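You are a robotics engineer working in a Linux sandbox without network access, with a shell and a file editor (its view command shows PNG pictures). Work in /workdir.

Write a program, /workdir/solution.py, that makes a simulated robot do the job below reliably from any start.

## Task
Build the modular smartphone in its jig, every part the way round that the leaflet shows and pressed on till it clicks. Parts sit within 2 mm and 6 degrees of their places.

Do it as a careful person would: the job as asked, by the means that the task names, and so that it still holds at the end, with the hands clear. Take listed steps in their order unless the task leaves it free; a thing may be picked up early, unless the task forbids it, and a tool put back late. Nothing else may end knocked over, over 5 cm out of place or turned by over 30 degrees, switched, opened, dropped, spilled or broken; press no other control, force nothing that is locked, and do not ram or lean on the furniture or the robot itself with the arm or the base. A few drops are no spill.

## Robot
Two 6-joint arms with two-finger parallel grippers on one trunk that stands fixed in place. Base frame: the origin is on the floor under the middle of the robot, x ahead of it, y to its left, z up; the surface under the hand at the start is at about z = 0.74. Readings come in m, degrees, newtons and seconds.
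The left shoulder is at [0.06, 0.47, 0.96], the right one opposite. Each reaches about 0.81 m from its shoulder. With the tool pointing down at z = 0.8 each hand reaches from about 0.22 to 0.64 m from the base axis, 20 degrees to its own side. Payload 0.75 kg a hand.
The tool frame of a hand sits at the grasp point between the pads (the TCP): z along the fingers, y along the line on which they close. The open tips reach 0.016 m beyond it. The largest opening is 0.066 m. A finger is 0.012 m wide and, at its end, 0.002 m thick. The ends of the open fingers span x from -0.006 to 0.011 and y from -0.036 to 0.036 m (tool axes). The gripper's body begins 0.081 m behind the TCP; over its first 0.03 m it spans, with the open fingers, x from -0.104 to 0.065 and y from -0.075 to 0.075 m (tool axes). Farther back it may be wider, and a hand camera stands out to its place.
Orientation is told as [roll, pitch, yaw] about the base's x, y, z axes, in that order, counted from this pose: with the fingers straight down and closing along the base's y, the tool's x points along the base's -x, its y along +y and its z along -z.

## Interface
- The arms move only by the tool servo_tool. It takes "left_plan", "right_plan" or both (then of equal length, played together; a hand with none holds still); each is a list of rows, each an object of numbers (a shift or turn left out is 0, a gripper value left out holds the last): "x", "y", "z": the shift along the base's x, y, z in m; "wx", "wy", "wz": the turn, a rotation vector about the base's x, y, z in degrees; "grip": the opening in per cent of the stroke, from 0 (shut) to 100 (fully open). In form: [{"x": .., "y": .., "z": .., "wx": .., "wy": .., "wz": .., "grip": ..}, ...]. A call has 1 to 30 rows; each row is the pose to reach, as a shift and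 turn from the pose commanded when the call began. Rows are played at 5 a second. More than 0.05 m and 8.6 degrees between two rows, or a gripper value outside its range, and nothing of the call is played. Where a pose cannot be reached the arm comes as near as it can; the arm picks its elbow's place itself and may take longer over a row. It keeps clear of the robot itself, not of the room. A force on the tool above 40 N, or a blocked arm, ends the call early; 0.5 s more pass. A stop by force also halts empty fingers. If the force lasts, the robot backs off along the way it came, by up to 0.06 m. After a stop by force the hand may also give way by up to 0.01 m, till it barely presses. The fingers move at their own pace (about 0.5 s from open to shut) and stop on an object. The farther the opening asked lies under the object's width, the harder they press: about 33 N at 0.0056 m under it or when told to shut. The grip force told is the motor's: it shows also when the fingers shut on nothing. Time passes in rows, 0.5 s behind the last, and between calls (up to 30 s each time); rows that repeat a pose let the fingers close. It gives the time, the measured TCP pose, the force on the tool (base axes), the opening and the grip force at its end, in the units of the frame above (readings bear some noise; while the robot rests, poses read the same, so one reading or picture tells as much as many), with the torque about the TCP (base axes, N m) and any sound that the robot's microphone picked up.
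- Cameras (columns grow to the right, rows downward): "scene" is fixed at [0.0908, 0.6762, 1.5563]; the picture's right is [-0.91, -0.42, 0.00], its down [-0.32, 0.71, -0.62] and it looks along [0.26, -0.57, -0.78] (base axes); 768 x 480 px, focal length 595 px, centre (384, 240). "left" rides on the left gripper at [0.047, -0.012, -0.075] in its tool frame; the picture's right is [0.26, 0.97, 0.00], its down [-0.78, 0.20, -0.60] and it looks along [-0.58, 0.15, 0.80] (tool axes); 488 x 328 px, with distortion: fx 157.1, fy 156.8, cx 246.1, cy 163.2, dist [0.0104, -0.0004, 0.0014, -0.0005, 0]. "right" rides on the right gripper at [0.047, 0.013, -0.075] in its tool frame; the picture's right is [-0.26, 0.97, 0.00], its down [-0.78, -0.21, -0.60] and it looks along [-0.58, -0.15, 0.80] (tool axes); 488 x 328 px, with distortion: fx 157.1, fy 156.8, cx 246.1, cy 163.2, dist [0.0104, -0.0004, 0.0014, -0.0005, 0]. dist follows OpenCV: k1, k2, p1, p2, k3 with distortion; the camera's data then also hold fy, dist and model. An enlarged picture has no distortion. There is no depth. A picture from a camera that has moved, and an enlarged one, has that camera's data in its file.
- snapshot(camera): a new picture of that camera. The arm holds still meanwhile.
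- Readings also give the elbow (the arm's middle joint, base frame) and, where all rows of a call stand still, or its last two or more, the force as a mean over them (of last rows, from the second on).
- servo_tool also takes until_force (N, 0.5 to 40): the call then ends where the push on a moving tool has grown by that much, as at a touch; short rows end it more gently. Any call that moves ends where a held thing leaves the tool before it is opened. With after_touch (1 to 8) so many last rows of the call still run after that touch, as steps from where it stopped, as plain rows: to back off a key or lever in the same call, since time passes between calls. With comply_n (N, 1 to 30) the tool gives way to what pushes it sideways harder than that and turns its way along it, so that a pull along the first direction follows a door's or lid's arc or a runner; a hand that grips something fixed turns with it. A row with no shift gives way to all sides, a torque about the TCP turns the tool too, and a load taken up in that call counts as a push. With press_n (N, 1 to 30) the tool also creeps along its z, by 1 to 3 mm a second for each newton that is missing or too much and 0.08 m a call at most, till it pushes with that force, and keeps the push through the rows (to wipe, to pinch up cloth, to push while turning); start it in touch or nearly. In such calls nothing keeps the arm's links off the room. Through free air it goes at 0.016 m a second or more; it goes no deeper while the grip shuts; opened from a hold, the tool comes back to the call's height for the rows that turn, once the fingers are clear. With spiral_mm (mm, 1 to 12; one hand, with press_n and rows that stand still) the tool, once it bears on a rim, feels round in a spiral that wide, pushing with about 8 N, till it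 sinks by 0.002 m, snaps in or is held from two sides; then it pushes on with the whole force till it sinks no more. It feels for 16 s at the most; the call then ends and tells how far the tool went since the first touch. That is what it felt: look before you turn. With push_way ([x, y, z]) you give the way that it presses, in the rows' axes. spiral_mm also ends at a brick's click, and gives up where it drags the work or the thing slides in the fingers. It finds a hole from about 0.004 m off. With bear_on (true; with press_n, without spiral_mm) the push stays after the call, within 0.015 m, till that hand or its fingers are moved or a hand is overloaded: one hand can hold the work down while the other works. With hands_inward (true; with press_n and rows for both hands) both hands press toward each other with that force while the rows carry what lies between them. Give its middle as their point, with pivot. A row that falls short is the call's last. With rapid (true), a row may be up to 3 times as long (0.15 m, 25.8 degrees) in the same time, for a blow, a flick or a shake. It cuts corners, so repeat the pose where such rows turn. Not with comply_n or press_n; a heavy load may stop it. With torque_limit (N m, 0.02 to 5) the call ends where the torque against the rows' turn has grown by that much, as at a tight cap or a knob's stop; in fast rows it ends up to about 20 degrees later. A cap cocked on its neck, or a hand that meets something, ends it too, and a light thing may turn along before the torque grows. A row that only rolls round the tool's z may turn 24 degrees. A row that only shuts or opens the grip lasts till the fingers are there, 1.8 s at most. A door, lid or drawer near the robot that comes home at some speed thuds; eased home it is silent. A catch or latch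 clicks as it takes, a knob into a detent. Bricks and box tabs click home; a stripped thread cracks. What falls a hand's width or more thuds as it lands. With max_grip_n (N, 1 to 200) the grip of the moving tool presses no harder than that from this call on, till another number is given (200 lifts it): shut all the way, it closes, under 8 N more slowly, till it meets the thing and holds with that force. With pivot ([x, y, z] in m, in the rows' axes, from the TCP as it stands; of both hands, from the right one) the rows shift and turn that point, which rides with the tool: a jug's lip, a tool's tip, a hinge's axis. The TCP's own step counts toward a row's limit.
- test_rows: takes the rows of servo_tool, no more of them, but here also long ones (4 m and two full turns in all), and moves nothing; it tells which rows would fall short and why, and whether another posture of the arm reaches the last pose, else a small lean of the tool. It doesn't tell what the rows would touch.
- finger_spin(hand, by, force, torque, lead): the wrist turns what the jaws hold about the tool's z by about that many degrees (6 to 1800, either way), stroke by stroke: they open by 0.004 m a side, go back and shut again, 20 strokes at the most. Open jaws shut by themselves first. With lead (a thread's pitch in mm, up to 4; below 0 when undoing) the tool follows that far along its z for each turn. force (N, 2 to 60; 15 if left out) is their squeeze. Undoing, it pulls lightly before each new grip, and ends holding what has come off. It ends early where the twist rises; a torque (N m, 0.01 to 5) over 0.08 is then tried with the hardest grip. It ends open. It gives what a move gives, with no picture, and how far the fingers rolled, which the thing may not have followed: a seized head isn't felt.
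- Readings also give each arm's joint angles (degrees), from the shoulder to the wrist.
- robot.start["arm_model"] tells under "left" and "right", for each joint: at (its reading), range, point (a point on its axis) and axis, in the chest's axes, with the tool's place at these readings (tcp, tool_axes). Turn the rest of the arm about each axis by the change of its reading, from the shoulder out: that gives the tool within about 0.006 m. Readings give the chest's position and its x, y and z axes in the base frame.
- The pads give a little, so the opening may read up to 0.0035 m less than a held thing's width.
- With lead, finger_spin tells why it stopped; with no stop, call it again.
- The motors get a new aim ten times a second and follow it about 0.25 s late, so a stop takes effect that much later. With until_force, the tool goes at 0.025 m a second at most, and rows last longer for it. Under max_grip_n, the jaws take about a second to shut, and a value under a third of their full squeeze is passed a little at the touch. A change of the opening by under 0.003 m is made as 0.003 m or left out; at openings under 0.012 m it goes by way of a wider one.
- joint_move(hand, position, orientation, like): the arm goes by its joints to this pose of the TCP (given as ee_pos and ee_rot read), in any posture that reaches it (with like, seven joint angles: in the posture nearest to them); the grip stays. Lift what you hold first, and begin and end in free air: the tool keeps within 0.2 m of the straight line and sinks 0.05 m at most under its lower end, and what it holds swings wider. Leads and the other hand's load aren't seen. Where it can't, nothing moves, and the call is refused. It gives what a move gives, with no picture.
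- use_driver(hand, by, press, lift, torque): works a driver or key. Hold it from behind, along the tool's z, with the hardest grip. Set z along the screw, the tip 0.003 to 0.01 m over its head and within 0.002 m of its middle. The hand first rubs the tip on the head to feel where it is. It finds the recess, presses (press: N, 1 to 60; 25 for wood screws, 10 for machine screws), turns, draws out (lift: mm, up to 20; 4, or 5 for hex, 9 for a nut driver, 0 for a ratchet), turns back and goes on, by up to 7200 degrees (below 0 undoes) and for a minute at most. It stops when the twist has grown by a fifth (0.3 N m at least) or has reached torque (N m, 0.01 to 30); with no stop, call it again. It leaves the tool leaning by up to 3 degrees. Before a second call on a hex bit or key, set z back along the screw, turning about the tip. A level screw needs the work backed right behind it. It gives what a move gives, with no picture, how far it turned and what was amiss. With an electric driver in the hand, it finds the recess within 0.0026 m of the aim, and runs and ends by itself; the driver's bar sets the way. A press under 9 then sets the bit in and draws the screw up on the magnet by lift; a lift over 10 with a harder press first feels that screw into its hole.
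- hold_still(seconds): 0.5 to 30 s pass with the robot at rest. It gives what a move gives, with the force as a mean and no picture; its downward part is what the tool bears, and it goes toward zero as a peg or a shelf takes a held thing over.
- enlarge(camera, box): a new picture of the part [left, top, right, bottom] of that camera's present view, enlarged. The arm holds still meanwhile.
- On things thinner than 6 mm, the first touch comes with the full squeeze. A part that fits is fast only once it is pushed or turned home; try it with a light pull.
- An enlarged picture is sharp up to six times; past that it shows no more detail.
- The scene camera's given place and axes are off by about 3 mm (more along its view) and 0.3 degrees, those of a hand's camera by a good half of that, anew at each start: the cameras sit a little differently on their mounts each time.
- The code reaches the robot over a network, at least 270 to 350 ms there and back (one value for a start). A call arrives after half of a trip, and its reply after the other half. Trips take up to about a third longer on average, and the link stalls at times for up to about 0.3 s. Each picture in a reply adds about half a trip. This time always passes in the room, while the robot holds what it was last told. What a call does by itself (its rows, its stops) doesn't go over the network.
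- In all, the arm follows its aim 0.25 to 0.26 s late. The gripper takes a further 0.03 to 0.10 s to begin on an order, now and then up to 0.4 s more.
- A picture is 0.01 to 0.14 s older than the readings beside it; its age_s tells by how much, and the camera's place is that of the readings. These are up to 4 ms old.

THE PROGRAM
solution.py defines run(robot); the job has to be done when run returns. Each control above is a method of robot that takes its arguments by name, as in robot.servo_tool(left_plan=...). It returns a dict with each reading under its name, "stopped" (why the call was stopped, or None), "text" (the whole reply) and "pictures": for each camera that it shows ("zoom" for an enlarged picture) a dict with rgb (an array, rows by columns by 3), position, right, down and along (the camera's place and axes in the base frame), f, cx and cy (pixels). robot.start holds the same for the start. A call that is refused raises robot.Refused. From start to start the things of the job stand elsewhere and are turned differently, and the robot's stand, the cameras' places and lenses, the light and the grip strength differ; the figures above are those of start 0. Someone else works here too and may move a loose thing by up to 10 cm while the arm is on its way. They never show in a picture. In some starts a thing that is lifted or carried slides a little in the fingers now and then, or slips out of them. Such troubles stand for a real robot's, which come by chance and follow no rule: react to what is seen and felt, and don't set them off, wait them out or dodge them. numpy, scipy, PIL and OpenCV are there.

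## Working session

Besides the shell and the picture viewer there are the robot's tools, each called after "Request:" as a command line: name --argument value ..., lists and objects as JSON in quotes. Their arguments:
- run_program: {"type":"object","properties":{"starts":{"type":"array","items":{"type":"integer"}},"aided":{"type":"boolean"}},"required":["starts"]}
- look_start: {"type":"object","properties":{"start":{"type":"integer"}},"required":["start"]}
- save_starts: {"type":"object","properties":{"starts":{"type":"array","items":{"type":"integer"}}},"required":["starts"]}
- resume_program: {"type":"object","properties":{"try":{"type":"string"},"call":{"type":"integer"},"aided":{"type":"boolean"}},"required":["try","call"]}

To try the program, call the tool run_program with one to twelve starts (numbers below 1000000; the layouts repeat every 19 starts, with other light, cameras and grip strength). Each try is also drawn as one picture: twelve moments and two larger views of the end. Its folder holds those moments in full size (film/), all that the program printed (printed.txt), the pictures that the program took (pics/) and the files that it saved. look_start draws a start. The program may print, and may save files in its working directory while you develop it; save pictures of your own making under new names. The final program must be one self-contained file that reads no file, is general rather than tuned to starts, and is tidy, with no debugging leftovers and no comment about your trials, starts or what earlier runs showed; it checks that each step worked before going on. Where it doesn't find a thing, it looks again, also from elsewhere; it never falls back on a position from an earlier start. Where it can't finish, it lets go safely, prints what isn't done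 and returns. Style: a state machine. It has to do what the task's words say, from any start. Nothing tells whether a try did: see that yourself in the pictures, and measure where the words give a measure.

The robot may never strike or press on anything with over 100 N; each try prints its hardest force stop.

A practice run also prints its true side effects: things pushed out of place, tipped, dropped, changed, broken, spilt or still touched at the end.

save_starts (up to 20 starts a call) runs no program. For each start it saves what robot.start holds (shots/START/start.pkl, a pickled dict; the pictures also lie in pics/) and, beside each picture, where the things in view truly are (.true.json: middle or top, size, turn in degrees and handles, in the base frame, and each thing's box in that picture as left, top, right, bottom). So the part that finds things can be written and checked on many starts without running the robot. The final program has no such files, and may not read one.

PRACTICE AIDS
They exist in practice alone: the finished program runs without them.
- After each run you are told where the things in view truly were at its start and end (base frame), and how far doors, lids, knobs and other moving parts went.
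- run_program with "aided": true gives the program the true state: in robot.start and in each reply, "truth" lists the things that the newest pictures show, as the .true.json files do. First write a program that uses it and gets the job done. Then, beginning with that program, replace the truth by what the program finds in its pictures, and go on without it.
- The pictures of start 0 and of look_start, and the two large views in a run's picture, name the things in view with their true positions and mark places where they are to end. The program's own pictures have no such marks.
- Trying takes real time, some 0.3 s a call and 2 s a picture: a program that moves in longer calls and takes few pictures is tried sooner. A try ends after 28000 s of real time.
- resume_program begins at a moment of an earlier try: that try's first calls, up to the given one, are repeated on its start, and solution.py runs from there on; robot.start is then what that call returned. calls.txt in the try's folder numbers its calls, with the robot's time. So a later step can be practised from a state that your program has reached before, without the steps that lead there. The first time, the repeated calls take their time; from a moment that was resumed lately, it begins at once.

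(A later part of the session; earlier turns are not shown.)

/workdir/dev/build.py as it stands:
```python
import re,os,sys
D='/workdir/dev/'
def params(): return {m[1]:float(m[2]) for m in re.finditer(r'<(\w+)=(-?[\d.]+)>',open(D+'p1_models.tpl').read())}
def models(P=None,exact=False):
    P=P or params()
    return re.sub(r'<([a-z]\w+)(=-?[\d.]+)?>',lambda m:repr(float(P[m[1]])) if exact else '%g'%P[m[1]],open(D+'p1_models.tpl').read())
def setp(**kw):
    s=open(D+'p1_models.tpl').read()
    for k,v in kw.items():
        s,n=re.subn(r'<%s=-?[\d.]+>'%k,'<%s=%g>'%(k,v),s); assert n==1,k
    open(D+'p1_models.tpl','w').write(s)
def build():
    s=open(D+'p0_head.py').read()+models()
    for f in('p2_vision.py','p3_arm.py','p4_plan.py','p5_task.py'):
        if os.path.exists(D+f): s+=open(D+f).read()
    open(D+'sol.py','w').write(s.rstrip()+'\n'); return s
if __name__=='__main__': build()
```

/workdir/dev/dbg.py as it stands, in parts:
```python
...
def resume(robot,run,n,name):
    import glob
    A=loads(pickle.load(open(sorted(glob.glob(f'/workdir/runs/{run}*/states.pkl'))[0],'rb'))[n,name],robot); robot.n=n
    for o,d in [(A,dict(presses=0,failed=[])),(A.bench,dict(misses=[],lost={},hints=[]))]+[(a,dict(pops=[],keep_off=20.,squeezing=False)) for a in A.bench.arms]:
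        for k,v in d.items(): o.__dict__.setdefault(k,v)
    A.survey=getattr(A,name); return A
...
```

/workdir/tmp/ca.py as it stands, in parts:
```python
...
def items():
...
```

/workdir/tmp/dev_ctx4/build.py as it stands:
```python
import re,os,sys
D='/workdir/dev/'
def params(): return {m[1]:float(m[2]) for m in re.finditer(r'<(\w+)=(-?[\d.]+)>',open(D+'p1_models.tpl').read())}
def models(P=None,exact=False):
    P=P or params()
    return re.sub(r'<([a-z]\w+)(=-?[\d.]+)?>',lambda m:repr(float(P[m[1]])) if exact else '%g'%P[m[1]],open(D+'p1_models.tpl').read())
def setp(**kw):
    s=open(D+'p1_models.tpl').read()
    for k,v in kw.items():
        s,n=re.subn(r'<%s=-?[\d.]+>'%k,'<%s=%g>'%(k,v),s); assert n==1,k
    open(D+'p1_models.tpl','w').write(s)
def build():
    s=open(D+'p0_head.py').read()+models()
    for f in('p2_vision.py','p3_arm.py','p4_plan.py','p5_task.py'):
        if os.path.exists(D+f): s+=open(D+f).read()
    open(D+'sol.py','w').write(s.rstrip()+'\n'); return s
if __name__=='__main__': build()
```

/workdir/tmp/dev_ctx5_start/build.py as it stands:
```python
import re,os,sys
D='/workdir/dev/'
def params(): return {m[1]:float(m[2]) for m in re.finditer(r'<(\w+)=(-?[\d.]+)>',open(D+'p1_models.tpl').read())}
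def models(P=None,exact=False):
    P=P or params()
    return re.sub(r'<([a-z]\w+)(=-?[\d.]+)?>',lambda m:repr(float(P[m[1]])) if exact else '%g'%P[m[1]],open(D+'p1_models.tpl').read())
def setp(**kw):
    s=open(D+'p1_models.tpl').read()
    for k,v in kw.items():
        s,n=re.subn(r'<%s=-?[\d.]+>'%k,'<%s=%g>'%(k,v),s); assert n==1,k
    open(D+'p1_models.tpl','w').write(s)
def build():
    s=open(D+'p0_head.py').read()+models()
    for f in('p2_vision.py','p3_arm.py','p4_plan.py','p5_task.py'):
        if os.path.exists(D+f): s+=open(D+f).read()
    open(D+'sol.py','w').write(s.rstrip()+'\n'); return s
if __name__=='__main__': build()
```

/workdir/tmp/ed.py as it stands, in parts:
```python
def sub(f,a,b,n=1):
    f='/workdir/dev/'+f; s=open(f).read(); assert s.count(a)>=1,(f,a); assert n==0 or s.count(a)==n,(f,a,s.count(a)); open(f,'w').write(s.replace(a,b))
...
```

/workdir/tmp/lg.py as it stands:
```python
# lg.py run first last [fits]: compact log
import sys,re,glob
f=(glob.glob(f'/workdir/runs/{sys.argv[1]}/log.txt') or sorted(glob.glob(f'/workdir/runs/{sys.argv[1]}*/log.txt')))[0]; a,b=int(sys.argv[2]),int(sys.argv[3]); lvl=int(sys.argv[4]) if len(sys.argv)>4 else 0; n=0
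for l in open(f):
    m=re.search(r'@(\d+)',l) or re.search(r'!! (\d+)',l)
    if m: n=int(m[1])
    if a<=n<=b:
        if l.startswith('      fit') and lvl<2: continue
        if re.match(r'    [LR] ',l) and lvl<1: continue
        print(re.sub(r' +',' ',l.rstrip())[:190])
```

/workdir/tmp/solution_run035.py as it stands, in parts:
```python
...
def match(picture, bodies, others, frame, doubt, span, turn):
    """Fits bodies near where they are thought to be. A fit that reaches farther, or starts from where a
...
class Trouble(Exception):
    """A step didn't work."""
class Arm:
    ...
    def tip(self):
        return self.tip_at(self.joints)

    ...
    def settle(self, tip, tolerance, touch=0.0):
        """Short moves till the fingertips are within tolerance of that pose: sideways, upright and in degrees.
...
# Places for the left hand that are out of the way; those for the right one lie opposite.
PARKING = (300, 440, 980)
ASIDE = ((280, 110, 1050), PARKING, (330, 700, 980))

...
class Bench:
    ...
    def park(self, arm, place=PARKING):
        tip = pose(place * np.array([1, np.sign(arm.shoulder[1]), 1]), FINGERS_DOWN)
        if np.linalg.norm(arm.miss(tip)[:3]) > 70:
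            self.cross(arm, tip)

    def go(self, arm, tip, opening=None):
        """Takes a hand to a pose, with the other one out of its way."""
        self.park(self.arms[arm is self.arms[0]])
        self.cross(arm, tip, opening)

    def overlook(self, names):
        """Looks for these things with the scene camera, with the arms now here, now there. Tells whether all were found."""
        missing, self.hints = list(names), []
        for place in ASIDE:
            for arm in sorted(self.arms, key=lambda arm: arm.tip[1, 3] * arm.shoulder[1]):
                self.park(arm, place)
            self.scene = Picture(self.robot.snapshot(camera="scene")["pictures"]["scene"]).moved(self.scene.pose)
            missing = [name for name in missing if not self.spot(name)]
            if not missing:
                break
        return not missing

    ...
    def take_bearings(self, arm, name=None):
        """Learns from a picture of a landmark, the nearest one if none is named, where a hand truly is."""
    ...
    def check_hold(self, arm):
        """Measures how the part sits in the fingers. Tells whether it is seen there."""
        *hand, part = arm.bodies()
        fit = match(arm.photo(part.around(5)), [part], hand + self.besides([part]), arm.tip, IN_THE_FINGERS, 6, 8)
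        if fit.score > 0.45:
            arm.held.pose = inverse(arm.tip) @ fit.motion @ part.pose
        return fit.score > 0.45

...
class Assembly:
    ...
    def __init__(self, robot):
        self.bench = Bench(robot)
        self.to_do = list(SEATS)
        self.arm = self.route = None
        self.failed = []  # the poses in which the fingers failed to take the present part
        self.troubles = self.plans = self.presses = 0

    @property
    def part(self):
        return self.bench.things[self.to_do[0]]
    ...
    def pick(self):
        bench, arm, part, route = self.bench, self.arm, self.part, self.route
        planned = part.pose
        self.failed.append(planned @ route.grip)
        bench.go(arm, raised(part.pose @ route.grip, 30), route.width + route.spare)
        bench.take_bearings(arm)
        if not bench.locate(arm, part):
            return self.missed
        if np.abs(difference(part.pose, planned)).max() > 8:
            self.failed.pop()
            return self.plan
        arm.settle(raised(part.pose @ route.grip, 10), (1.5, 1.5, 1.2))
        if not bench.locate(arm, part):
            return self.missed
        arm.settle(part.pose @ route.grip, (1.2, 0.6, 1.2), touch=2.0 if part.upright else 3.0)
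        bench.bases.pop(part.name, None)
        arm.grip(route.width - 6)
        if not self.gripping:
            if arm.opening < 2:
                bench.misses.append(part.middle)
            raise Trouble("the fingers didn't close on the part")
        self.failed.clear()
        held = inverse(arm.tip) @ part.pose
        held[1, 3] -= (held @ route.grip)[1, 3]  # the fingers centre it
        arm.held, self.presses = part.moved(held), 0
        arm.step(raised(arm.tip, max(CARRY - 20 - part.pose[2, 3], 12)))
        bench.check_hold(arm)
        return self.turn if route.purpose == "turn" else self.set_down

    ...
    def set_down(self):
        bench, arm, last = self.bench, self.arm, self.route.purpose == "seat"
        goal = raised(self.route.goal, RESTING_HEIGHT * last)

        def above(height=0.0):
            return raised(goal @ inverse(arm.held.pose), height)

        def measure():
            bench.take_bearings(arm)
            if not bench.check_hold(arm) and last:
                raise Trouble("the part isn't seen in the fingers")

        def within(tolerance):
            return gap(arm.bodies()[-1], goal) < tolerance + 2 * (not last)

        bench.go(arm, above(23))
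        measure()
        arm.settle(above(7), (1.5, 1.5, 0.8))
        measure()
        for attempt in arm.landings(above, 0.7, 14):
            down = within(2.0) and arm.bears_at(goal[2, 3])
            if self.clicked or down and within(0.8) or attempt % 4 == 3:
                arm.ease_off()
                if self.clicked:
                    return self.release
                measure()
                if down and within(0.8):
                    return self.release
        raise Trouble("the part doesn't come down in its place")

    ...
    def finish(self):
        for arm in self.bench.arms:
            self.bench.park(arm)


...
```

```bash
cd /workdir; for a in "031_start13 440 448" "031_start4 641 651" "033_start53 108 118" "033_start6 4399 4409" "025_start8 995 1003"; do echo "--- $a"; python tmp/lg.py $a 1 | cut -c1-150; done
```

```text
--- 031_start13 440 448
 L travel @441 (2) [-1.6 -1.88 1.38 0.44 0.06 -0.09] Fz -1.0 open 17.9 r 423
 R travel @442 (1) [ 0.53 -2.28 0.15 -0.19 -0.32 -0.25] Fz 0.0 open 65.9 r 420
 L travel @445 (1) [ 1.79 0.14 -0.34 -0.11 0.07 0.29] Fz -0.4 open 17.9 r 244
 !! 446 stopped in row 30 (right hand): the force on the tool passed its limit at 40 N (the readings are from after the stop); the commanded pose is n
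 R travel @446 (1) [-9.23 19.4 30.47 -0.11 -0.71 1.96] Fz -1.7 open 65.9 r 679
 TROUBLE stopped in row 30 (right hand): the force on the tool passed its limit at 40 N (the readings are from after the stop); the commanded pose is 
== recover ['red camera'] @446 t=1158
== survey ['red camera'] @447 t=1160
 L travel @448 (1) [ 0.5 -0.12 -2.83 0.36 0.17 -0.13] Fz -0.9 open 17.9 r 422
--- 031_start4 641 651
== plan ['chip shield'] @642 t=1600
 route left tilt 45 width 22.0 + 9 cost 16.2 turn [469.36 -33.62 746.93] lean 15 hand 35 from [463.24 193.79 772.75] yaw 175 tilt 95
== pick ['chip shield'] @642 t=1600
 L travel @644 (2) [-0.07 1.04 1.64 -0.1 -0.3 0.11] Fz 0.9 open 31.0 r 488
 L settle @647 (1) [-0.67 0.64 -0.51 -0.37 0.12 0.1 ] Fz -1.4 open 31.0 r 484
 !! 649 stopped in row 6 (left hand): the force on the tool passed its limit at 58 N (the readings are from after the stop); the commanded pose is now
 L settle @649 (1) [-0.01 -3.96 14.87 0.45 0.16 -1.22] Fz 2.2 open 31.0 r 487
 TROUBLE stopped in row 6 (left hand): the force on the tool passed its limit at 58 N (the readings are from after the stop); the commanded pose is no
== recover ['chip shield'] @649 t=1628
== find ['chip shield'] @650 t=1633
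--- 033_start53 108 118
 L settle @111 (2) [-0.02 0.14 -0.31 -0.07 0.2 0.15] Fz 0.2 open 55.4 r 361
 L settle @114 (2) [ 0.16 -1.05 0.47 -0.31 0.2 0.66] Fz -0.5 open 55.4 r 362
 L grip @115 (1) [386.51 312.37 753.55] Fz 0.0 open 38.9 r 362
 !! 116 stopped in row 3 (left hand): the force on the tool passed its limit at 40 N (the readings are from after the stop); the commanded pose is now
 TROUBLE stopped in row 3 (left hand): the force on the tool passed its limit at 40 N (the readings are from after the stop); the commanded pose is no
== recover ['logic board'] @116 t=287
== put_aside ['logic board'] @117 t=291
 L travel @118 (1) [-1.23 -0.35 -0.29 -0.31 0.08 0.29] Fz -0.4 open 37.8 r 315
DROP logic board [350.92 348.14 791.49]
--- 033_start6 4399 4409
== plan ['chip shield'] @4400 t=10830
 route left tilt 42 width 17.5 + 15 cost 15.0 turn [ 365.65 -140.99 747.02] lean 15 hand 35 from [445.14 295.9 755.06] yaw 175 tilt 92
== pick ['chip shield'] @4400 t=10830
 L travel @4401 (1) [-2.3 -0.79 -0.07 -0.12 0.2 -0.03] Fz -0.2 open 32.8 r 421
 L settle @4405 (2) [ 0.28 0.18 -1.03 -0.05 0.22 0.28] Fz -2.0 open 32.8 r 420
 !! 4407 stopped in row 8 (left hand): the force on the tool passed its limit at 47 N (the readings are from after the stop); the commanded pose is no
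 L settle @4407 (1) [ 3.81 2.56 19.27 1.04 1.51 1.57] Fz 5.8 open 32.8 r 422
 TROUBLE stopped in row 8 (left hand): the force on the tool passed its limit at 47 N (the readings are from after the stop); the commanded pose is no
== recover ['chip shield'] @4407 t=10855
== find ['chip shield'] @4408 t=10861
 L travel @4409 (1) [ 0.19 -0.44 -1.06 0.2 0.15 -0.09] Fz -0.1 open 65.8 r 420
--- 025_start8 995 1003
 R settle @997 (3) [-0.35 -0.38 -1.42 -1.4 0.93 0.33] Fz 0.0 open 0.0
 R land @998 (1) [ 0.12 0.18 -0.4 -1.66 1.03 0.59] Fz 2.1 open 0.0
 !! 1001 stopped in row 6 (right hand): the force on the tool passed its limit at 63 N (the readings are from after the stop); the commanded pose is n
 R press @1001 (3) [493.78 -20.64 762.37] Fz 29.3 open 0.0
 TROUBLE stopped in row 6 (right hand): the force on the tool passed its limit at 63 N (the readings are from after the stop); the commanded pose is n
== recover ['vibration module'] @1001 t=2172
 R grip @1002 (1) [494.45 -18.29 762.83] Fz 2.5 open 6.1
== find ['vibration module'] @1003 t=2177
```

```bash
cd /workdir; grep -h "TROUBLE" runs/03[0-4]*/log.txt | sed 's/stopped in row [0-9]* ([a-z]* hand)/stop/; s/ at [0-9]* N//' | cut -c1-80 | sort | uniq -c | sort -rn; grep -c "isn't seen in the fingers" runs/0[23]*/log.txt | grep -v ":0"
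cat > tmp/hs.py <<'E'
# hs.py runs: scores of the hold checks in set_down, by part and by the number of the check
import sys,re,glob,collections,numpy as np
S=collections.defaultdict(list)
for r in sys.argv[1:]:
  for f in glob.glob(f'/workdir/runs/{r}*/log.txt'):
    state=None; best={}
    def flush():
        for k,(n,v) in enumerate(sorted(best.items())): S[part,min(k,2)].append((v,f.split('/')[3],n))
        best.clear()
    purpose=None
    for l in open(f):
        m=re.match(r"== (\w+) \[(.*)\]",l)
        if m:
            if best: flush()
            state,part=m[1],m[2].strip("'")
        if l.startswith('   route'): purpose='seat' if ' seat ' in l else 'x'
        if 'put_aside' in l: purpose='x'
        m=re.match(r"      fit#\d+ @(\d+) (.*?) (\d\.\d\d) ",l)
        if m and state=='set_down' and m[2]==part and purpose=='seat': best[int(m[1])]=max(best.get(int(m[1]),0),float(m[3]))
for p in dict.fromkeys(k[0] for k in S):
    print('%-18s'%p,' | '.join('n%3d min %.2f p10 %.2f med %.2f'%(len(S[p,k]),*np.percentile([v[0] for v in S[p,k]],(0,10,50))) for k in range(3) if S[p,k]))
print([ (k,v) for k in S for v in S[k] if v[0]<0.5])
E
python tmp/hs.py 029 030 031 032 033 034
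```

```text
     48    TROUBLE the arm falls short
     18    TROUBLE the fingers didn't close on the part
     16    TROUBLE the hand doesn't come to its place
      7 TROUBLE the arm falls short
      7    TROUBLE stop: the held thing left the tool; the commanded pose is now the mea
      4    TROUBLE stop: the force on the tool passed its limit (the readings are from a
      3    TROUBLE the part isn't seen in the fingers
      2    TROUBLE the part isn't found
      2    TROUBLE the part doesn't come down in its place
      2    TROUBLE the jig isn't seen
runs/023_start3/log.txt:1
runs/029_start37/log.txt:1
runs/031_start3/log.txt:3
battery            n 40 min 0.67 p10 0.81 med 0.91 | n 40 min 0.70 p10 0.79 med 0.92 | n 48 min 0.74 p10 0.80 med 0.93
logic board        n 36 min 0.77 p10 0.81 med 0.86 | n 35 min 0.80 p10 0.81 med 0.84 | n 36 min 0.78 p10 0.82 med 0.84
silver camera      n 34 min 0.74 p10 0.87 med 0.93 | n 34 min 0.77 p10 0.84 med 0.91 | n 33 min 0.86 p10 0.88 med 0.95
gold camera        n 33 min 0.74 p10 0.91 med 0.97 | n 33 min 0.77 p10 0.92 med 0.97 | n 33 min 0.78 p10 0.89 med 0.96
earpiece           n 36 min 0.43 p10 0.61 med 0.82 | n 33 min 0.67 p10 0.78 med 0.89 | n 48 min 0.60 p10 0.67 med 0.81
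red camera         n 29 min 0.64 p10 0.76 med 0.88 | n 29 min 0.64 p10 0.75 med 0.90 | n 31 min 0.67 p10 0.77 med 0.92
chip shield        n 28 min 0.70 p10 0.88 med 0.96 | n 28 min 0.68 p10 0.92 med 0.97 | n 31 min 0.59 p10 0.93 med 0.99
vibration module   n 25 min 0.77 p10 0.82 med 0.94 | n 25 min 0.77 p10 0.81 med 0.97 | n 31 min 0.64 p10 0.83 med 0.96
headphone module   n 24 min 0.75 p10 0.78 med 0.85 | n 24 min 0.69 p10 0.75 med 0.90 | n 24 min 0.57 p10 0.62 med 0.81
socket board       n 24 min 0.83 p10 0.84 med 0.88 | n 24 min 0.78 p10 0.80 med 0.87 | n 25 min 0.78 p10 0.83 med 0.85
card reader        n 24 min 0.64 p10 0.75 med 0.87 | n 24 min 0.60 p10 0.79 med 0.91 | n 24 min 0.64 p10 0.82 med 1.00
speaker            n 26 min 0.71 p10 0.73 med 0.94 | n 26 min 0.69 p10 0.80 med 0.91 | n 27 min 0.80 p10 0.84 med 0.96
flex strip         n 25 min 0.60 p10 0.69 med 0.80 | n 25 min 0.66 p10 0.71 med 0.79 | n 23 min 0.60 p10 0.72 med 0.81
back shell         n 25 min 0.45 p10 0.85 med 0.92 | n 24 min 0.69 p10 0.87 med 0.91 | n 48 min 0.51 p10 0.78 med 0.90
lens bezel         n 24 min 0.76 p10 0.77 med 0.83 | n 24 min 0.73 p10 0.82 med 0.85 | n 26 min 0.74 p10 0.84 med 0.93
[(('earpiece', 0), (0.43, '031_start3', 233)), (('earpiece', 0), (0.45, '031_start3', 264)), (('earpiece', 0), (0.45, '031_start3', 295)), (('back shell', 0), (0.45, '029_start37', 541))]
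```

```bash
cd /workdir; cat > tmp/hs2.py <<'E'
# hs2.py runs: best score for each picture, by state and by the thing fitted
import sys,re,glob,collections,numpy as np
S=collections.defaultdict(dict)
for r in sys.argv[1:]:
  for f in glob.glob(f'/workdir/runs/{r}*/log.txt'):
    state=None
    for l in open(f):
        m=re.match(r"== (\w+) \[(.*)\]",l)
        if m: state=m[1]
        m=re.match(r"      fit#\d+ @(\d+) (.*?) (\d\.\d\d) ",l)
        if m and state in('inspect','pick','press','set_down'):
            lm=m[2] in('jig',) or 'board' in m[2] and m[2] not in('logic board','socket board')
            if lm or state in('inspect','pick'):
                d=S['bearings' if lm else state,m[2]]; k=(f.split('/')[3],int(m[1])); d[k]=max(d.get(k,0),float(m[3]))
for k in sorted(S):
    v=np.array(list(S[k].values())); low=sorted(S[k],key=S[k].get)[:2]
    print('%-8s %-17s n%4d min %.2f p2 %.2f p10 %.2f med %.2f'%(*k,len(v),*np.percentile(v,(0,2,10,50))),[(a[:3]+a[9:],b) for a,b in low if S[k][a,b]<.55])
E
python tmp/hs2.py 029 030 032
```

```text
bearings jig               n1497 min 0.64 p2 0.70 p10 0.77 med 0.85 []
bearings left board        n 200 min 0.67 p2 0.74 p10 0.83 med 0.90 []
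bearings right board       n 260 min 0.63 p2 0.66 p10 0.76 med 0.88 []
inspect  back shell        n  19 min 0.80 p2 0.81 p10 0.86 med 0.93 []
inspect  battery           n  38 min 0.81 p2 0.83 p10 0.86 med 0.95 []
inspect  card reader       n  17 min 0.72 p2 0.80 p10 0.98 med 1.00 []
inspect  chip shield       n  16 min 0.84 p2 0.85 p10 0.86 med 0.98 []
inspect  earpiece          n  21 min 0.53 p2 0.63 p10 0.77 med 0.85 [('02921', 190)]
inspect  flex strip        n  21 min 0.60 p2 0.61 p10 0.66 med 0.76 []
inspect  gold camera       n  19 min 0.84 p2 0.85 p10 0.89 med 0.95 []
inspect  headphone module  n  22 min 0.69 p2 0.70 p10 0.72 med 0.87 []
inspect  lens bezel        n  17 min 0.89 p2 0.89 p10 0.91 med 0.98 []
inspect  logic board       n  20 min 0.79 p2 0.79 p10 0.80 med 0.86 []
inspect  red camera        n  27 min 0.86 p2 0.86 p10 0.88 med 0.93 []
inspect  silver camera     n  23 min 0.77 p2 0.82 p10 0.89 med 0.95 []
inspect  socket board      n  19 min 0.79 p2 0.79 p10 0.81 med 0.87 []
inspect  speaker           n  25 min 0.85 p2 0.85 p10 0.90 med 0.99 []
inspect  vibration module  n  17 min 0.81 p2 0.81 p10 0.83 med 0.86 []
pick     back shell        n  55 min 0.15 p2 0.45 p10 0.83 med 0.95 [('03220', 563), ('02937', 537)]
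pick     battery           n 136 min 0.00 p2 0.59 p10 0.83 med 0.95 [('03223', 25), ('02934', 32)]
pick     card reader       n  60 min 0.51 p2 0.53 p10 0.63 med 0.95 [('03240', 453), ('03246', 563)]
pick     chip shield       n 109 min 0.42 p2 0.44 p10 0.59 med 0.74 [('02921', 306), ('02934', 301)]
pick     earpiece          n  75 min 0.75 p2 0.78 p10 0.86 med 0.94 []
pick     flex strip        n  79 min 0.28 p2 0.56 p10 0.62 med 0.78 [('02936', 723), ('03220', 530)]
pick     gold camera       n  63 min 0.68 p2 0.78 p10 0.81 med 0.90 []
pick     headphone module  n  78 min 0.64 p2 0.77 p10 0.80 med 0.90 []
pick     lens bezel        n  57 min 0.83 p2 0.83 p10 0.84 med 0.86 []
pick     logic board       n  75 min 0.73 p2 0.78 p10 0.83 med 0.87 []
pick     red camera        n  93 min 0.67 p2 0.74 p10 0.81 med 0.92 []
pick     silver camera     n  81 min 0.59 p2 0.66 p10 0.74 med 0.85 []
pick     socket board      n  66 min 0.78 p2 0.79 p10 0.84 med 0.88 []
pick     speaker           n  91 min 0.01 p2 0.67 p10 0.73 med 0.93 [('03228', 563)]
pick     vibration module  n  68 min 0.65 p2 0.65 p10 0.70 med 0.79 []
```

```bash
cd /workdir; python tmp/lg.py 029_start21 303 312 2 | cut -c1-130; python tmp/lg.py 029_start34 298 306 2 | cut -c1-130;  python tmp/lg.py 032_start20 560 570 2 | cut -c1-130 | head -30; ls -la runs/029_start21 runs/032_start20 | grep pkl
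```

```text
 fit#834 @303 chip shield 0.00 [ 14.46 -7.51 -16.78 9.46 -38.75 5.66]
 fit#835 @303 chip shield 0.00 [ 14.66 -7.66 -16.93 60.15 14.28 -163.35]
 fit#836 @303 chip shield 0.37 [ 0.76 -5.06 -0.35 6.43 -10.76 92.08]
 fit#837 @303 chip shield 0.42 [ -1.4 -4.98 -1.23 -6.13 2.5 -92.06]
 fit#838 @303 chip shield 0.00 [ 6.51 -10.5 -14.24 21.89 -16.81 12.08]
 fit#839 @303 chip shield 0.00 [ 62.12 28.6 4.7 30.17 -44.62 142.07]
 fit#840 @303 chip shield 0.00 [ 10.71 -9.01 -15.7 5.27 15.1 83.71]
 fit#841 @303 chip shield 0.68 [ -4.1 4.58 7.38 14.83 0.93 -84.51]
 fit#842 @303 chip shield 0.00 [ 25.79 -23.03 -12.08 26.38 29.33 10.12]
 fit#843 @303 chip shield 0.00 [ 6.88 -10.45 -14.55 23.95 31.96 -163.88]
 fit#844 @303 chip shield 0.60 [ -2.86 3.18 4.73 1.26 -12.09 94.13]
 fit#845 @303 chip shield 0.00 [ 10.51 -8.83 -15.41 -15.39 5.63 -95.23]
 fit#846 @303 chip shield 0.00 [ 11.87 -13.43 -21.51 9.76 -7.89 7.22]
 fit#847 @303 chip shield 0.23 [ 2.73 0.22 0.68 14.34 -1.7 -175.8 ]
 fit#848 @303 chip shield 0.31 [ 8.94 -1.82 2.61 -15.84 22.7 87.01]
 fit#849 @303 chip shield 0.10 [ -7.76 2.5 -1.81 12.06 12.67 -89.97]
 fit#850 @303 chip shield 0.23 [ -1.14 -14.04 1.97 11.86 -24.52 -3.47]
 fit#851 @303 chip shield 0.00 [ 16.31 -12.6 -23.65 12.36 14.66 -171.16]
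 fit#852 @303 chip shield 0.00 [ 16.26 -49.74 -40.58 42.13 -54.79 104.72]
 fit#853 @303 chip shield 0.00 [ 5.42 -5.87 -10.84 -1.95 -1.29 -91.01]
== plan ['chip shield'] @303 t=617
 route left tilt 4 width 22.0 + 9 cost 0.9 seat from [387.1 208.37 770.93] yaw -84 tilt 14
== pick ['chip shield'] @303 t=617
 L travel @304 (1) [ 0.76 -0.99 0.45 -0.26 0.11 0.23] Fz -0.3 open 30.7 r 420
 fit#854 @305 jig 0.78 [-0.67 -0.34 -0.24 -0.04 0.12 -0.06]
 fit#855 @305 jig 0.78 [-0.67 -0.34 -0.24 -0.04 0.12 -0.06]
 fit#856 @306 chip shield 0.06 [ 0.53 0.07 0.01 -0. -0. 2.07]
 fit#857 @306 chip shield 0.32 [ 3.64 2.5 0.04 0. 0.01 -6. ]
 fit#858 @306 chip shield 0.31 [ 4.02 2.43 0.16 0.03 -0.08 -8.51]
 fit#859 @306 chip shield 0.11 [ 0.08 -0.77 1.2 2.19 -2.85 -1.88]
 fit#860 @306 chip shield 0.00 [ 13. 5.34 -21.08 -9.46 4.72 -6.39]
 fit#861 @306 chip shield 0.42 [ 3.29 2.45 1.8 -6.02 -13.7 -6.06]
== find ['chip shield'] @306 t=627
 L travel @307 (1) [ 0.49 0.63 0.44 0.29 0.08 -0.2 ] Fz -0.1 open 65.8 r 419
 fit#862 @308 jig 0.78 [ 0.82 0.78 0.43 -0.01 0.08 0.01]
 fit#863 @308 jig 0.78 [ 0.82 0.78 0.43 -0.01 0.08 0.01]
 fit#864 @310 chip shield 0.27 [11.59 -0.48 -3.33 -8.89 -1.8 -1.81]
 fit#865 @310 chip shield 0.11 [ 7.94 -0.58 -1.61 10.12 13.15 176.37]
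 fit#866 @310 chip shield 0.17 [-23.9 4.38 9.48 -11.11 -2.52 89.48]
 fit#867 @310 chip shield 0.00 [ -1.26 -0.6 -11.81 -17.24 7.76 -89.68]
 fit#868 @310 chip shield 0.43 [ 0.42 0.94 1.01 15.36 -0.93 0.03]
 fit#869 @310 chip shield 0.00 [ 2.61 -1.77 -16.85 63.67 -16.41 167.04]
 fit#870 @310 chip shield 0.50 [ 1.04 -1.65 -2.07 12.03 12.87 88.93]
 fit#871 @310 chip shield 0.00 [ 5.66 -1.1 -20.68 -40.38 24.98 -87.77]
 fit#872 @310 chip shield 0.00 [ 2.26 -1.65 -14.24 4.37 32.8 -3.84]
 fit#873 @310 chip shield 0.44 [ -1.98 0.93 0.88 0.09 -23.45 178.34]
 fit#874 @310 chip shield 0.00 [ 10.02 -0.3 -21.17 42.74 43.69 81.62]
 fit#875 @310 chip shield 0.40 [ -1.15 1.89 -2.58 -13.19 14.91 -93.43]
 fit#876 @310 chip shield 0.47 [-1.82 0.81 3.05 -3.96 38.54 -3.88]
 fit#877 @310 chip shield 0.30 [ 5.16 -0.36 1.58 -17.34 -13.36 172.96]
 fit#878 @310 chip shield 0.28 [ 7.15 0.41 1.36 -12.04 26.91 86.91]
 fit#879 @310 chip shield 0.00 [-47.02 -2.87 29.12 -67.58 67.61 -70.64]
 fit#880 @310 chip shield 0.00 [ -2.76 -35.65 -0.44 -16.34 28.78 -7.67]
 fit#881 @310 chip shield 0.30 [ 3.18 0.01 -2.7 32.36 17.06 172.1 ]
 fit#882 @310 chip shield 0.22 [-3.64 0.91 4.73 30.69 42.77 87.31]
 fit#883 @310 chip shield 0.00 [ 5.64 -1.7 -19.23 -1.63 -7.05 -87.65]
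 fit#884 @311 chip shield 0.43 [ 0.85 1.03 3.43 -3.5 -5.19 0.43]
 fit#885 @311 chip shield 0.41 [ 0.94 -0.69 1.31 -8.72 -9.85 179.47]
 fit#886 @311 chip shield 0.00 [ 4.81 -0.75 -16.59 -7.89 4.51 89.57]
 fit#887 @311 chip shield 0.00 [ 5.37 -0.57 -22.23 -3.76 -9.91 -89.71]
 fit#888 @311 chip shield 0.37 [ 1.1 -0.26 0.97 17.84 -5.12 0.62]
 fit#889 @311 chip shield 0.17 [ -1.29 -1.94 1.64 2.48 14.15 167.9 ]
 fit#890 @311 chip shield 0.00 [ 3.4 -0.74 -18.43 9.26 22.82 89.51]
 fit#891 @311 chip shield 0.00 [ 6.06 0.27 -34.72 43.28 -13.85 -77.4 ]
 fit#892 @311 chip shield 0.00 [ -1.96 -8.35 -10.23 28.03 -18.58 3.49]
 fit#893 @311 chip shield 0.38 [ 1.29 0.01 -0.19 8.75 30.41 -176.46]
 fit#894 @311 chip shield 0.00 [ 6.67 -1.22 -34.29 -11.51 -33.34 92.89]
 fit#895 @311 chip shield 0.00 [ 2.64 -0.97 -15.19 -31.32 7.12 -82.49]
 fit#896 @311 chip shield 0.23 [ 0.68 1.06 3.64 -5.34 17.98 -0.32]
 fit#897 @311 chip shield 0.00 [ 16.96 -11.67 -27.58 55.64 11.7 163.24]
 fit#898 @311 chip shield 0.24 [ 8.12 1.24 -1.26 -5.78 19.89 89.55]
 fit#899 @311 chip shield 0.07 [ -0.8 5.1 1.22 7.35 8.89 -90.6 ]
 fit#900 @311 chip shield 0.00 [ 12.4 -7.51 -22.36 -15.94 -38.5 -9.55]
 fit#901 @311 chip shield 0.37 [ 1.19 0.66 -0.01 -0.51 1.61 179.88]
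 fit#902 @311 chip shield 0.00 [ 4.54 -7.76 -16.41 39.25 -12.24 100.77]
 fit#903 @311 chip shield 0.64 [ 3.09 -3.77 1.01 -34.19 -42.17 -85.84]
 fit#904 @312 chip shield 0.62 [ 0.57 -1.09 -0.68 -0.98 1.99 -0.14]
 fit#905 @312 chip shield 0.61 [ 0.64 -1.09 -0.47 1.88 1.48 179.85]
 fit#906 @312 chip shield 0.00 [ -1.19 0.81 -9.37 -17.06 -16.22 89.1 ]
 fit#907 @312 chip shield 0.00 [ -0.75 0.82 -9.11 16.52 -17.11 -89.04]
 fit#908 @312 chip shield 0.65 [ 0.76 -1.03 -0.07 -0.15 -0.09 -0.16]
 fit#909 @312 chip shield 0.47 [ 0.58 1.87 -0.78 -2.83 -6.68 -179.58]
 fit#910 @312 chip shield 0.00 [ -3.24 0.73 -18.02 8.22 10.03 89.14]
 fit#911 @312 chip shield 0.00 [ 1.02 0.95 -6.5 -2.04 4.17 -89.18]
 fit#912 @312 chip shield 0.54 [ 0.35 4.88 -1.44 -5.15 4.49 0.19]
 fit#913 @312 chip shield 0.62 [ 0.39 -0.99 -1.15 6.45 -1.1 179.7 ]
 fit#914 @312 chip shield 0.00 [ 5.86 1.46 -7.31 8.2 -16.84 87.77]
 fit#915 @312 chip shield 0.00 [ -3.26 0.71 -18.13 -10.24 8.31 -90.42]
 fit#916 @312 chip shield 0.64 [-0.01 0.27 -1.08 -0.6 11.78 -0.24]
 fit#917 @312 chip shield 0.08 [ -34.44 -3.61 1.79 31.86 30.01 -157.6 ]
 fit#918 @312 chip shield 0.00 [ -3.08 0.29 -18.4 -2.56 10.5 90.2 ]
 fit#919 @312 chip shield 0.21 [ -0.66 9.44 2.94 14.82 8.4 -98.46]
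 fit#920 @312 chip shield 0.64 [ 0.83 -1.06 0.11 -0.67 -0.86 -0.11]
 fit#921 @312 chip shield 0.68 [ -0.01 -1.07 -1.07 18.45 0.87 178.82]
 fit#922 @312 chip shield 0.30 [-13.12 6.79 3.17 5.92 0.99 89.17]
 fit#923 @312 chip shield 0.00 [ -3.29 0.54 -18.5 -10.19 1.55 -89.58]
== plan ['chip shield'] @312 t=632
 route left tilt 8 width 22.0 + 9 cost 0.7 seat from [355.79 198.51 757.59] yaw -90 tilt 12
== pick ['chip shield'] @312 t=632
 fit#621 @298 chip shield 0.31 [ -2.08 -21.42 7.94 24.35 1.89 0.81]
 fit#622 @298 chip shield 0.20 [ -1. -15.61 12.37 -0.39 37.46 -163.53]
 fit#623 @298 chip shield 0.00 [ 0.48 -7.47 -12.83 -11.59 0.43 91.68]
 fit#624 @298 chip shield 0.00 [ 0.25 -7.23 -12.15 -4.39 -7.37 -89.99]
 fit#625 @298 chip shield 0.75 [-0.58 4.53 12.6 42.47 -3.69 4.65]
 fit#626 @298 chip shield 0.00 [ -1.96 -3.92 -10.56 2.29 33.56 175.74]
 fit#627 @298 chip shield 0.00 [ 0.73 -9.14 -15.77 -6.01 10.14 86.44]
 fit#628 @298 chip shield 0.00 [ 2.44 -11.07 -20.93 -9.51 -15.96 -88.27]
 fit#629 @298 chip shield 0.00 [ -1.67 -3.78 -10.8 -16.08 19.65 -7.17]
 fit#630 @298 chip shield 0.71 [ -0.56 4.22 12.55 5.59 66.31 -162.16]
 fit#631 @298 chip shield 0.00 [ 0.98 -7.72 -13.5 -13.72 0.92 92.37]
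 fit#632 @298 chip shield 0.00 [ 0.93 -9.92 -17.42 -13.22 -7.13 -93.13]
 fit#633 @298 chip shield 0.28 [-6.51 -7.48 3.51 18.15 1.55 0.08]
 fit#634 @298 chip shield 0.44 [ -0.61 -1.69 16.63 0.41 42.64 -170.4 ]
 fit#635 @298 chip shield 0.00 [ -2.42 -13.78 -23.22 2.21 36.52 80.76]
 fit#636 @298 chip shield 0.77 [ 0.13 -7.56 -6.98 8.5 5.83 -88.68]
 fit#637 @298 chip shield 0.30 [ -0.07 -16.88 10.16 24.17 -9.36 10.41]
 fit#638 @298 chip shield 0.27 [ -2.46 -8.25 5.04 -10.33 -30.67 176.32]
 fit#639 @298 chip shield 0.30 [-0.13 0.91 -4.72 10.85 -9.17 89.71]
 fit#640 @298 chip shield 0.00 [ -2.54 -15.01 -27. -34.55 -0.62 -92.43]
== plan ['chip shield'] @298 t=630
 route left tilt 8 width 22.0 + 9 cost 3.7 seat from [370.43 199.02 755.34] yaw -89 tilt 9
== pick ['chip shield'] @298 t=630
 L travel @299 (1) [-0.6 1.33 -0.18 0.03 0.21 0.08] Fz -0.7 open 30.8 r 412
 fit#641 @300 jig 0.78 [-0.98 -1.57 0.76 -0.04 0.07 -0.03]
 fit#642 @300 jig 0.78 [-0.98 -1.57 0.76 -0.04 0.07 -0.03]
 fit#643 @301 chip shield 0.42 [ 0.36 -0.12 -0.37 -0.03 0.05 -1.1 ]
 fit#644 @301 chip shield 0.43 [-0.22 -0.91 -0.05 0.23 -0.03 -1.01]
 fit#645 @301 chip shield 0.30 [-9.82 -6.85 -0.01 0.01 -0.02 -1.25]
 fit#646 @301 chip shield 0.00 [ 1.65 0.04 -1.88 1.05 -2.9 0.26]
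 fit#647 @301 chip shield 0.00 [ 0.57 -0.09 -1.37 0.37 -9.4 -0.29]
 fit#648 @301 chip shield 0.00 [-1.89 0.34 -3.11 6.83 -0.66 2.52]
== find ['chip shield'] @301 t=637
 L travel @302 (1) [ 3.13 -2. -0.62 0.12 -0.58 0. ] Fz -0.6 open 65.7 r 416
 fit#649 @303 jig 0.76 [ 1.83 -0.21 -0.47 0.01 -0.01 0.14]
 fit#650 @303 jig 0.76 [ 1.83 -0.21 -0.47 0.01 -0.01 0.14]
 fit#651 @305 chip shield 0.00 [-13.06 3.23 -26.34 -18.16 -15.03 13.23]
 fit#652 @305 chip shield 0.00 [ -11.34 1.99 -23.72 23.26 -24.87 -162.69]
 fit#653 @305 chip shield 0.56 [-5.33 -3.65 -0.07 -3.34 3.92 90.09]
 fit#654 @305 chip shield 0.00 [ -4.03 3.84 -9.6 -36.83 -17.02 -86.24]
 fit#655 @305 chip shield 0.00 [-14.53 -2.45 -39.2 5.58 -1.53 2.15]
 fit#656 @305 chip shield 0.00 [ -5.14 0.4 -15.61 29.84 4. -175.1 ]
 fit#657 @305 chip shield 0.00 [ -5.58 -15.77 -17.66 -73.38 94.9 73.53]
 fit#658 @305 chip shield 0.00 [-13.97 6.05 -37.21 14.96 -22.97 -95.84]
 fit#659 @305 chip shield 0.00 [ -4.65 0.55 -15.43 2.33 -20.68 1.92]
 fit#660 @305 chip shield 0.00 [ -17.09 -1.93 -45.48 -4.26 14.19 -176.68]
 fit#661 @305 chip shield 0.00 [-11.94 1.46 -31.4 -35.74 -6.33 82.43]
 fit#662 @305 chip shield 0.00 [ -4.95 -0.61 -19.48 -91.17 -57.95 -41.41]
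 fit#663 @305 chip shield 0.00 [-17.93 23.82 -62.69 -22.29 25.76 7.9 ]
 fit#664 @305 chip shield 0.44 [ -1.69 1.12 2.48 12.02 -1.69 -179.56]
 fit#665 @305 chip shield 0.24 [-8.6 3.43 -0.15 -6.2 8.92 89.5 ]
 fit#666 @305 chip shield 0.00 [ -6.26 1.7 -16.4 -22.02 -21.57 -95.91]
 fit#667 @305 chip shield 0.24 [ -0.11 2.88 0.45 -1.51 -22.47 0.46]
 fit#668 @305 chip shield 0.00 [ -21.06 20.61 -58.76 -31.67 -35.84 -164.79]
 fit#669 @305 chip shield 0.17 [-12.11 -4.15 4.14 27.73 -44.86 95.2 ]
 fit#670 @305 chip shield 0.00 [ -9.86 -0.75 -16.57 20.24 -42.76 -89.21]
 fit#671 @306 chip shield 0.49 [-4.87 -4.41 -2.59 -1.42 -3.68 0.34]
 fit#672 @306 chip shield 0.39 [ -9.56 -4.52 -0.4 1.7 5.05 178.96]
 fit#673 @306 chip shield 0.00 [-10.22 -5.17 -13.22 -20.28 37.12 85.44]
 fit#674 @306 chip shield 0.00 [ -7.94 -19.07 -12.46 -36.4 -46.06 -97.36]
 fit#675 @306 chip shield 0.00 [ -8.37 -3.2 -18.91 11.47 13.29 -4.75]
 fit#676 @306 chip shield 0.41 [ -0.52 0.91 1.25 2.52 -4.05 -179.48]
 fit#677 @306 chip shield 0.00 [-14.19 1.18 -33.76 -28.28 76.32 91.97]
 fit#678 @306 chip shield 0.00 [-14.22 -3.13 -30.51 12.11 -3.77 -98.3 ]
 fit#679 @306 chip shield 0.41 [ 0.08 0.76 2.3 -10.37 1. -0. ]
 fit#680 @306 chip shield 0.00 [ -9.08 -3.64 -23.9 16.53 28.19 172.8 ]
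 fit#681 @306 chip shield 0.00 [ -5.09 -4.43 -14.76 -37.99 4.72 82.74]
 fit#682 @306 chip shield 0.00 [-11.33 -7.76 -19.49 -46.31 -2.68 -89.52]
 fit#683 @306 chip shield 0.00 [-27.12 8.07 -25.21 -8.77 -26.53 -6.23]
 fit#684 @306 chip shield 0.00 [ -11.19 6.66 -25.94 6.54 -2.18 -178.23]
 fit#685 @306 chip shield 0.00 [-14.17 -4.27 -7.52 -14.87 28.1 90.32]
 fit#686 @306 chip shield 0.00 [ -12.88 -24.55 -33.87 20.2 40.04 -105.12]
 fit#687 @306 chip shield 0.00 [ -4.04 3.6 -9.51 -27.21 -19.54 -2.56]
 fit#688 @306 chip shield 0.00 [ -9.09 1.66 -9.94 19.7 -23. -169.29]
 fit#689 @306 chip shield 0.41 [ 2.72 -11.56 -0.1 16.05 -7.27 83.98]
 fit#690 @306 chip shield 0.29 [ -7.82 5.88 -3.79 -9.83 -21.45 -94.09]
 L press @560 (2) [468.84 228.13 766.73] Fz -0.5 open 0.0 r 475
== plan ['flex strip'] @561 t=1180
== advance ['flex strip'] @561 t=1180
== plan ['back shell'] @561 t=1180
 route left tilt 1 width 33.4 + 9 cost 0.3 seat from [314.47 259.55 740.12] yaw -83 tilt 1
== pick ['back shell'] @561 t=1180
 L travel @562 (1) [-0.78 -1.25 -0.17 0.08 0.06 0.06] Fz -0.4 open 42.0 r 335
 fit#1038 @563 back shell 0.02 [-0.28 -1.45 -0.04 -0.02 0.01 -1.28]
 fit#1039 @563 back shell 0.03 [-1.1 3.11 0.01 -0.01 0. -1.52]
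 fit#1040 @563 back shell 0.05 [-13.9 1.53 0.19 0.17 -0.08 5.9 ]
 fit#1041 @563 back shell 0.02 [-0.28 -1.45 -0.04 -0.02 0.01 -1.28]
 fit#1042 @563 back shell 0.03 [-1.1 3.11 0.01 -0.01 0. -1.52]
 fit#1043 @563 back shell 0.05 [-13.9 1.53 0.19 0.17 -0.08 5.9 ]
 fit#1044 @563 back shell 0.02 [-0.36 -0.7 0.02 -0.2 1.27 -1.35]
 fit#1045 @563 back shell 0.03 [ 0.7 1.56 -0.43 -7.43 -1.37 -4.01]
 fit#1046 @563 back shell 0.15 [-16.57 1.63 -1.32 1.89 2.46 1.68]
== find ['back shell'] @563 t=1184
 L travel @564 (1) [-1.18 -0.07 -0.09 -0.09 0.16 0.12] Fz -0.1 open 66.1 r 329
 fit#1047 @565 back shell 0.47 [-0.38 -0.64 0.04 0.1 -0.05 -2.27]
 fit#1048 @565 back shell 0.47 [ 0.02 -0.04 0.03 0.06 -0.03 0.02]
 fit#1049 @565 back shell 0.47 [ 0.04 -0.06 -0. 0.02 -0. 0.06]
 fit#1050 @565 back shell 0.64 [-1.19 11.72 -1.09 0.02 0.26 -1.97]
 fit#1051 @565 back shell 0.64 [ 0.16 0.63 -1.12 0.02 0.25 -0.02]
 fit#1052 @565 back shell 0.60 [ 0.03 0.44 -0.74 0.15 0.25 0.18]
 fit#1053 @565 back shell 0.45 [-0.8 -0.55 0.39 0.05 -0.35 -2.45]
 fit#1054 @565 back shell 0.44 [ 0.45 -0.22 0.08 0.06 -0.08 0.2 ]
 fit#1055 @565 back shell 0.44 [ 0.12 -0.08 -0.01 0.02 -0. 0.06]
 fit#1056 @565 back shell 0.33 [-0.6 5.34 -0.45 0.61 0.28 -1.56]
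 fit#1057 @565 back shell 0.33 [ 0.07 0.61 -0.58 0.4 0.24 -0.12]
 fit#1058 @565 back shell 0.34 [ 0.08 0.17 -0.44 0.22 0.19 0. ]
-rw-r--r--  1 agent agent 40883217 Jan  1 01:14 fits.pkl
-rw-r--r--  1 agent agent  3952229 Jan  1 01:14 log.pkl
-rw-r--r--  1 agent agent   540441 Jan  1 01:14 states.pkl
-rw-r--r--  1 agent agent 4801312 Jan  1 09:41 log.pkl
-rw-r--r--  1 agent agent  704454 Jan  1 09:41 states.pkl
```

```bash
cd /workdir; cp -r dev tmp/dev_run035; cd tmp; python - <<'E'
from ed import *
sub(T,'''        def measure():
            bench.take_bearings(arm)
            if not bench.check_hold(arm) and last:
                raise Trouble("the part isn't seen in the fingers")
''','''        def measure():
            """Where the picture is too dark to show the hold, its last measure stands."""
            bench.take_bearings(arm)
            self.hold_seen |= bench.check_hold(arm)
''')
sub(T,'''        arm.settle(above(7), (1.5, 1.5, 0.8))
        measure()
''','''        arm.settle(above(7), (1.5, 1.5, 0.8))
        measure()
        if last and not self.hold_seen:
            raise Trouble("the part isn't seen in the fingers")
''')
sub(T,'''        bench.check_hold(arm)
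        return self.turn if''','''        self.hold_seen = bench.check_hold(arm)
        return self.turn if''')
sub(T,'''        self.troubles = self.plans = self.presses = 0

    @property
    def part''','''        self.hold_seen = False
        self.troubles = self.plans = self.presses = 0

    @property
    def part''')
sub(T,'''    def go(self, arm, tip, opening=None):''','''    def park_both(self, place):
        """The hand that is farther over on the other one's side goes first."""
        for arm in sorted(self.arms, key=lambda arm: arm.tip[1, 3] * arm.shoulder[1]):
            self.park(arm, place)

    def go(self, arm, tip, opening=None):''')
sub(T,'''            for arm in sorted(self.arms, key=lambda arm: arm.tip[1, 3] * arm.shoulder[1]):
                self.park(arm, place)
            self.scene =''','''            self.park_both(place)
            self.scene =''')
sub(T,'''        for arm in self.bench.arms:
            self.bench.park(arm)
''','''        self.bench.park_both(HOME)
''')
sub(T,'''PARKING = (300, 440, 980)
ASIDE = ((280, 110, 1050), PARKING, (330, 700, 980))''','''HOME, PARKING = (280, 110, 1050), (300, 440, 980)
ASIDE = (HOME, PARKING, (330, 700, 980))''')
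E
cd ..; sed -i 's/dict(presses=0,failed=\[\])/dict(presses=0,failed=[],hold_seen=True)/' dev/dbg.py; python dev/build.py; cat tmp/drop.py; echo ----; cat tmp/flip.py; echo ----; cat tmp/pl.py
```

```text
import sys; sys.path.insert(0,'/workdir/dev')
import dbg, sol, pickle, os
from sol import *
from dbg import say
def run(robot): dbg.harness(robot,sol,body)
seed=int(os.getcwd().split('start')[-1].split('_')[0]); rng=np.random.default_rng(seed)
DONE=set()
def body(robot):
    orig=Assembly.set_down
    def set_down(A):
        b,arm,name=A.bench,A.arm,A.to_do[0]
        if name in DONE or rng.random()<.3: DONE.add(name); return orig(A)
        DONE.add(name)
        tip=raised(A.route.goal@inverse(arm.held.pose),23); b.park(b.arms[arm is b.arms[0]])
        ends=[pose(np.maximum((CLEAR-e[0,3],0,CARRY-arm.lowest(e)),0))@e for e in (arm.tip,tip)]
        line=arm.line(arm.joints_for(ends[0]),arm.joints_for(ends[1])); L=np.linalg.norm((ends[1]-ends[0])[:3,3])
        k=int(np.clip(30*(rng.uniform(25,90)/L if rng.random()<.6 else rng.uniform(.5,1)),1,30))
        arm.travel(ends[0],arm.tip_at(line[k])); say('DROP',name,arm.tip[:3,3]); arm.grip(A.route.width+8); arm.grip(0)
        raise Trouble('dropped on purpose')
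    Assembly.set_down=set_down
    Assembly(robot).run()
----
import sys; sys.path.insert(0,'/workdir/dev')
import dbg, sol, pickle, os
from sol import *
from dbg import say
def run(robot): dbg.harness(robot,sol,body)
def leaning(point,az,tilt,half): return pose(point,about('z',az)@about('y',tilt)@about('z',half)@FINGERS_DOWN)
seed=int(os.getcwd().split('start')[-1].split('_')[0]); rng=np.random.default_rng(seed)
DONE=set()
def body(robot):
    orig=Assembly.set_down
    def set_down(A):
        b,arm,name=A.bench,A.arm,A.to_do[0]
        if name in DONE or name in('battery','back shell') or (list(SEATS).index(name)+seed)%2: return orig(A)
        DONE.add(name); allb=b.besides([A.part])
        for k in range(600):
            s=rng.uniform(.2,1); p=(1-s)*arm.tip[:3,3]+s*A.route.goal[:3,3]; p[2]=TABLE
            dj=distance(p+UP,[b.things['jig']])
            if k<300 and p[0]<300: continue
            tips=np.array([leaning(p+(62+20*(dj<60)+(25 if name=='flex strip' else 0))*UP,az,rng.uniform(70,88),180) for az in range(0,360,15)])
            c=strain(arm,tips,b.jig)+headroom(tips,allb)
            if c.min()<27: break
        else: return orig(A)
        tip=tips[c.argmin()]; say('FLIP',name,p)
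        arm.travel(raised(arm.tip,110)); b.park(b.arms[arm is b.arms[0]]); arm.travel(raised(tip,70),tip)
        A.part.pose=pose(arm.bodies()[-1].pose[:3,3])@pose(turn=A.part.pose[:3,:3]); arm.held=None; arm.grip(A.route.width+15); arm.travel(raised(arm.tip,80))
        return A.find
    Assembly.set_down=set_down
    Assembly(robot).run()
----
import sys; sys.path.insert(0,'dev')
from v import *
LL=pickle.load(open('tmp/layouts.pkl','rb'))
class R: start=pickle.load(open('shots/0/start.pkl','rb'))
arms=[Arm(R,'left'),Arm(R,'right')]
a=arms[0]; assert np.allclose(a.backward(a.forward(a.joints)),a.joints) and np.allclose(a.backward(np.array([a.forward(a.joints)]*2))[1],a.joints)
def tilt(T): return np.degrees(np.arccos(-T[2,2]))
print('   '+' '.join(n[:8].ljust(8) for n in SEATS))
for s in map(int,sys.argv[1:]) if sys.argv[1:] else LL:
    W={n:Body(n,p) for n,p in LL[s].items()}; jig=W['jig'].pose; row=[]; t=time.time()
    for n in SEATS:
        seat=jig@pose(SEATS[n]); txt=''
        for k in range(4):
            try: r=Route(W[n],seat,[b for m,b in W.items() if m!=n],arms,jig,jig[0,3]-236,[])
            except Trouble: txt+='XX'; break
            txt+='%s%d'%(r.arm.side[0].upper(),tilt(r.grip)+.5)+("x" if abs(r.grip[0,1])>.7 else "y")+("o" if n not in("back shell","socket board") and np.hypot(*r.grip[:2,3])>2.6 else "")
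            if k==0: c=r.cost
            W[n].pose=r.goal
            if r.purpose=='seat': break
            txt+='(%d,%d,%d)'%tuple(r.goal[:3,3]-(0,0,740))
        W[n].pose=seat; row.append((txt+('!%d'%c if c>8 else '')).ljust(4))
    print('%2d'%s,' '.join(row),'%.0fs'%(time.time()-t),flush=True)
```

```bash
cd /workdir; echo "import sys; sys.path[:0]=['/workdir/dev','/workdir/tmp']
from drop import run" > solution.py; cat solution.py
```

```text
import sys; sys.path[:0]=['/workdir/dev','/workdir/tmp']
from drop import run
```

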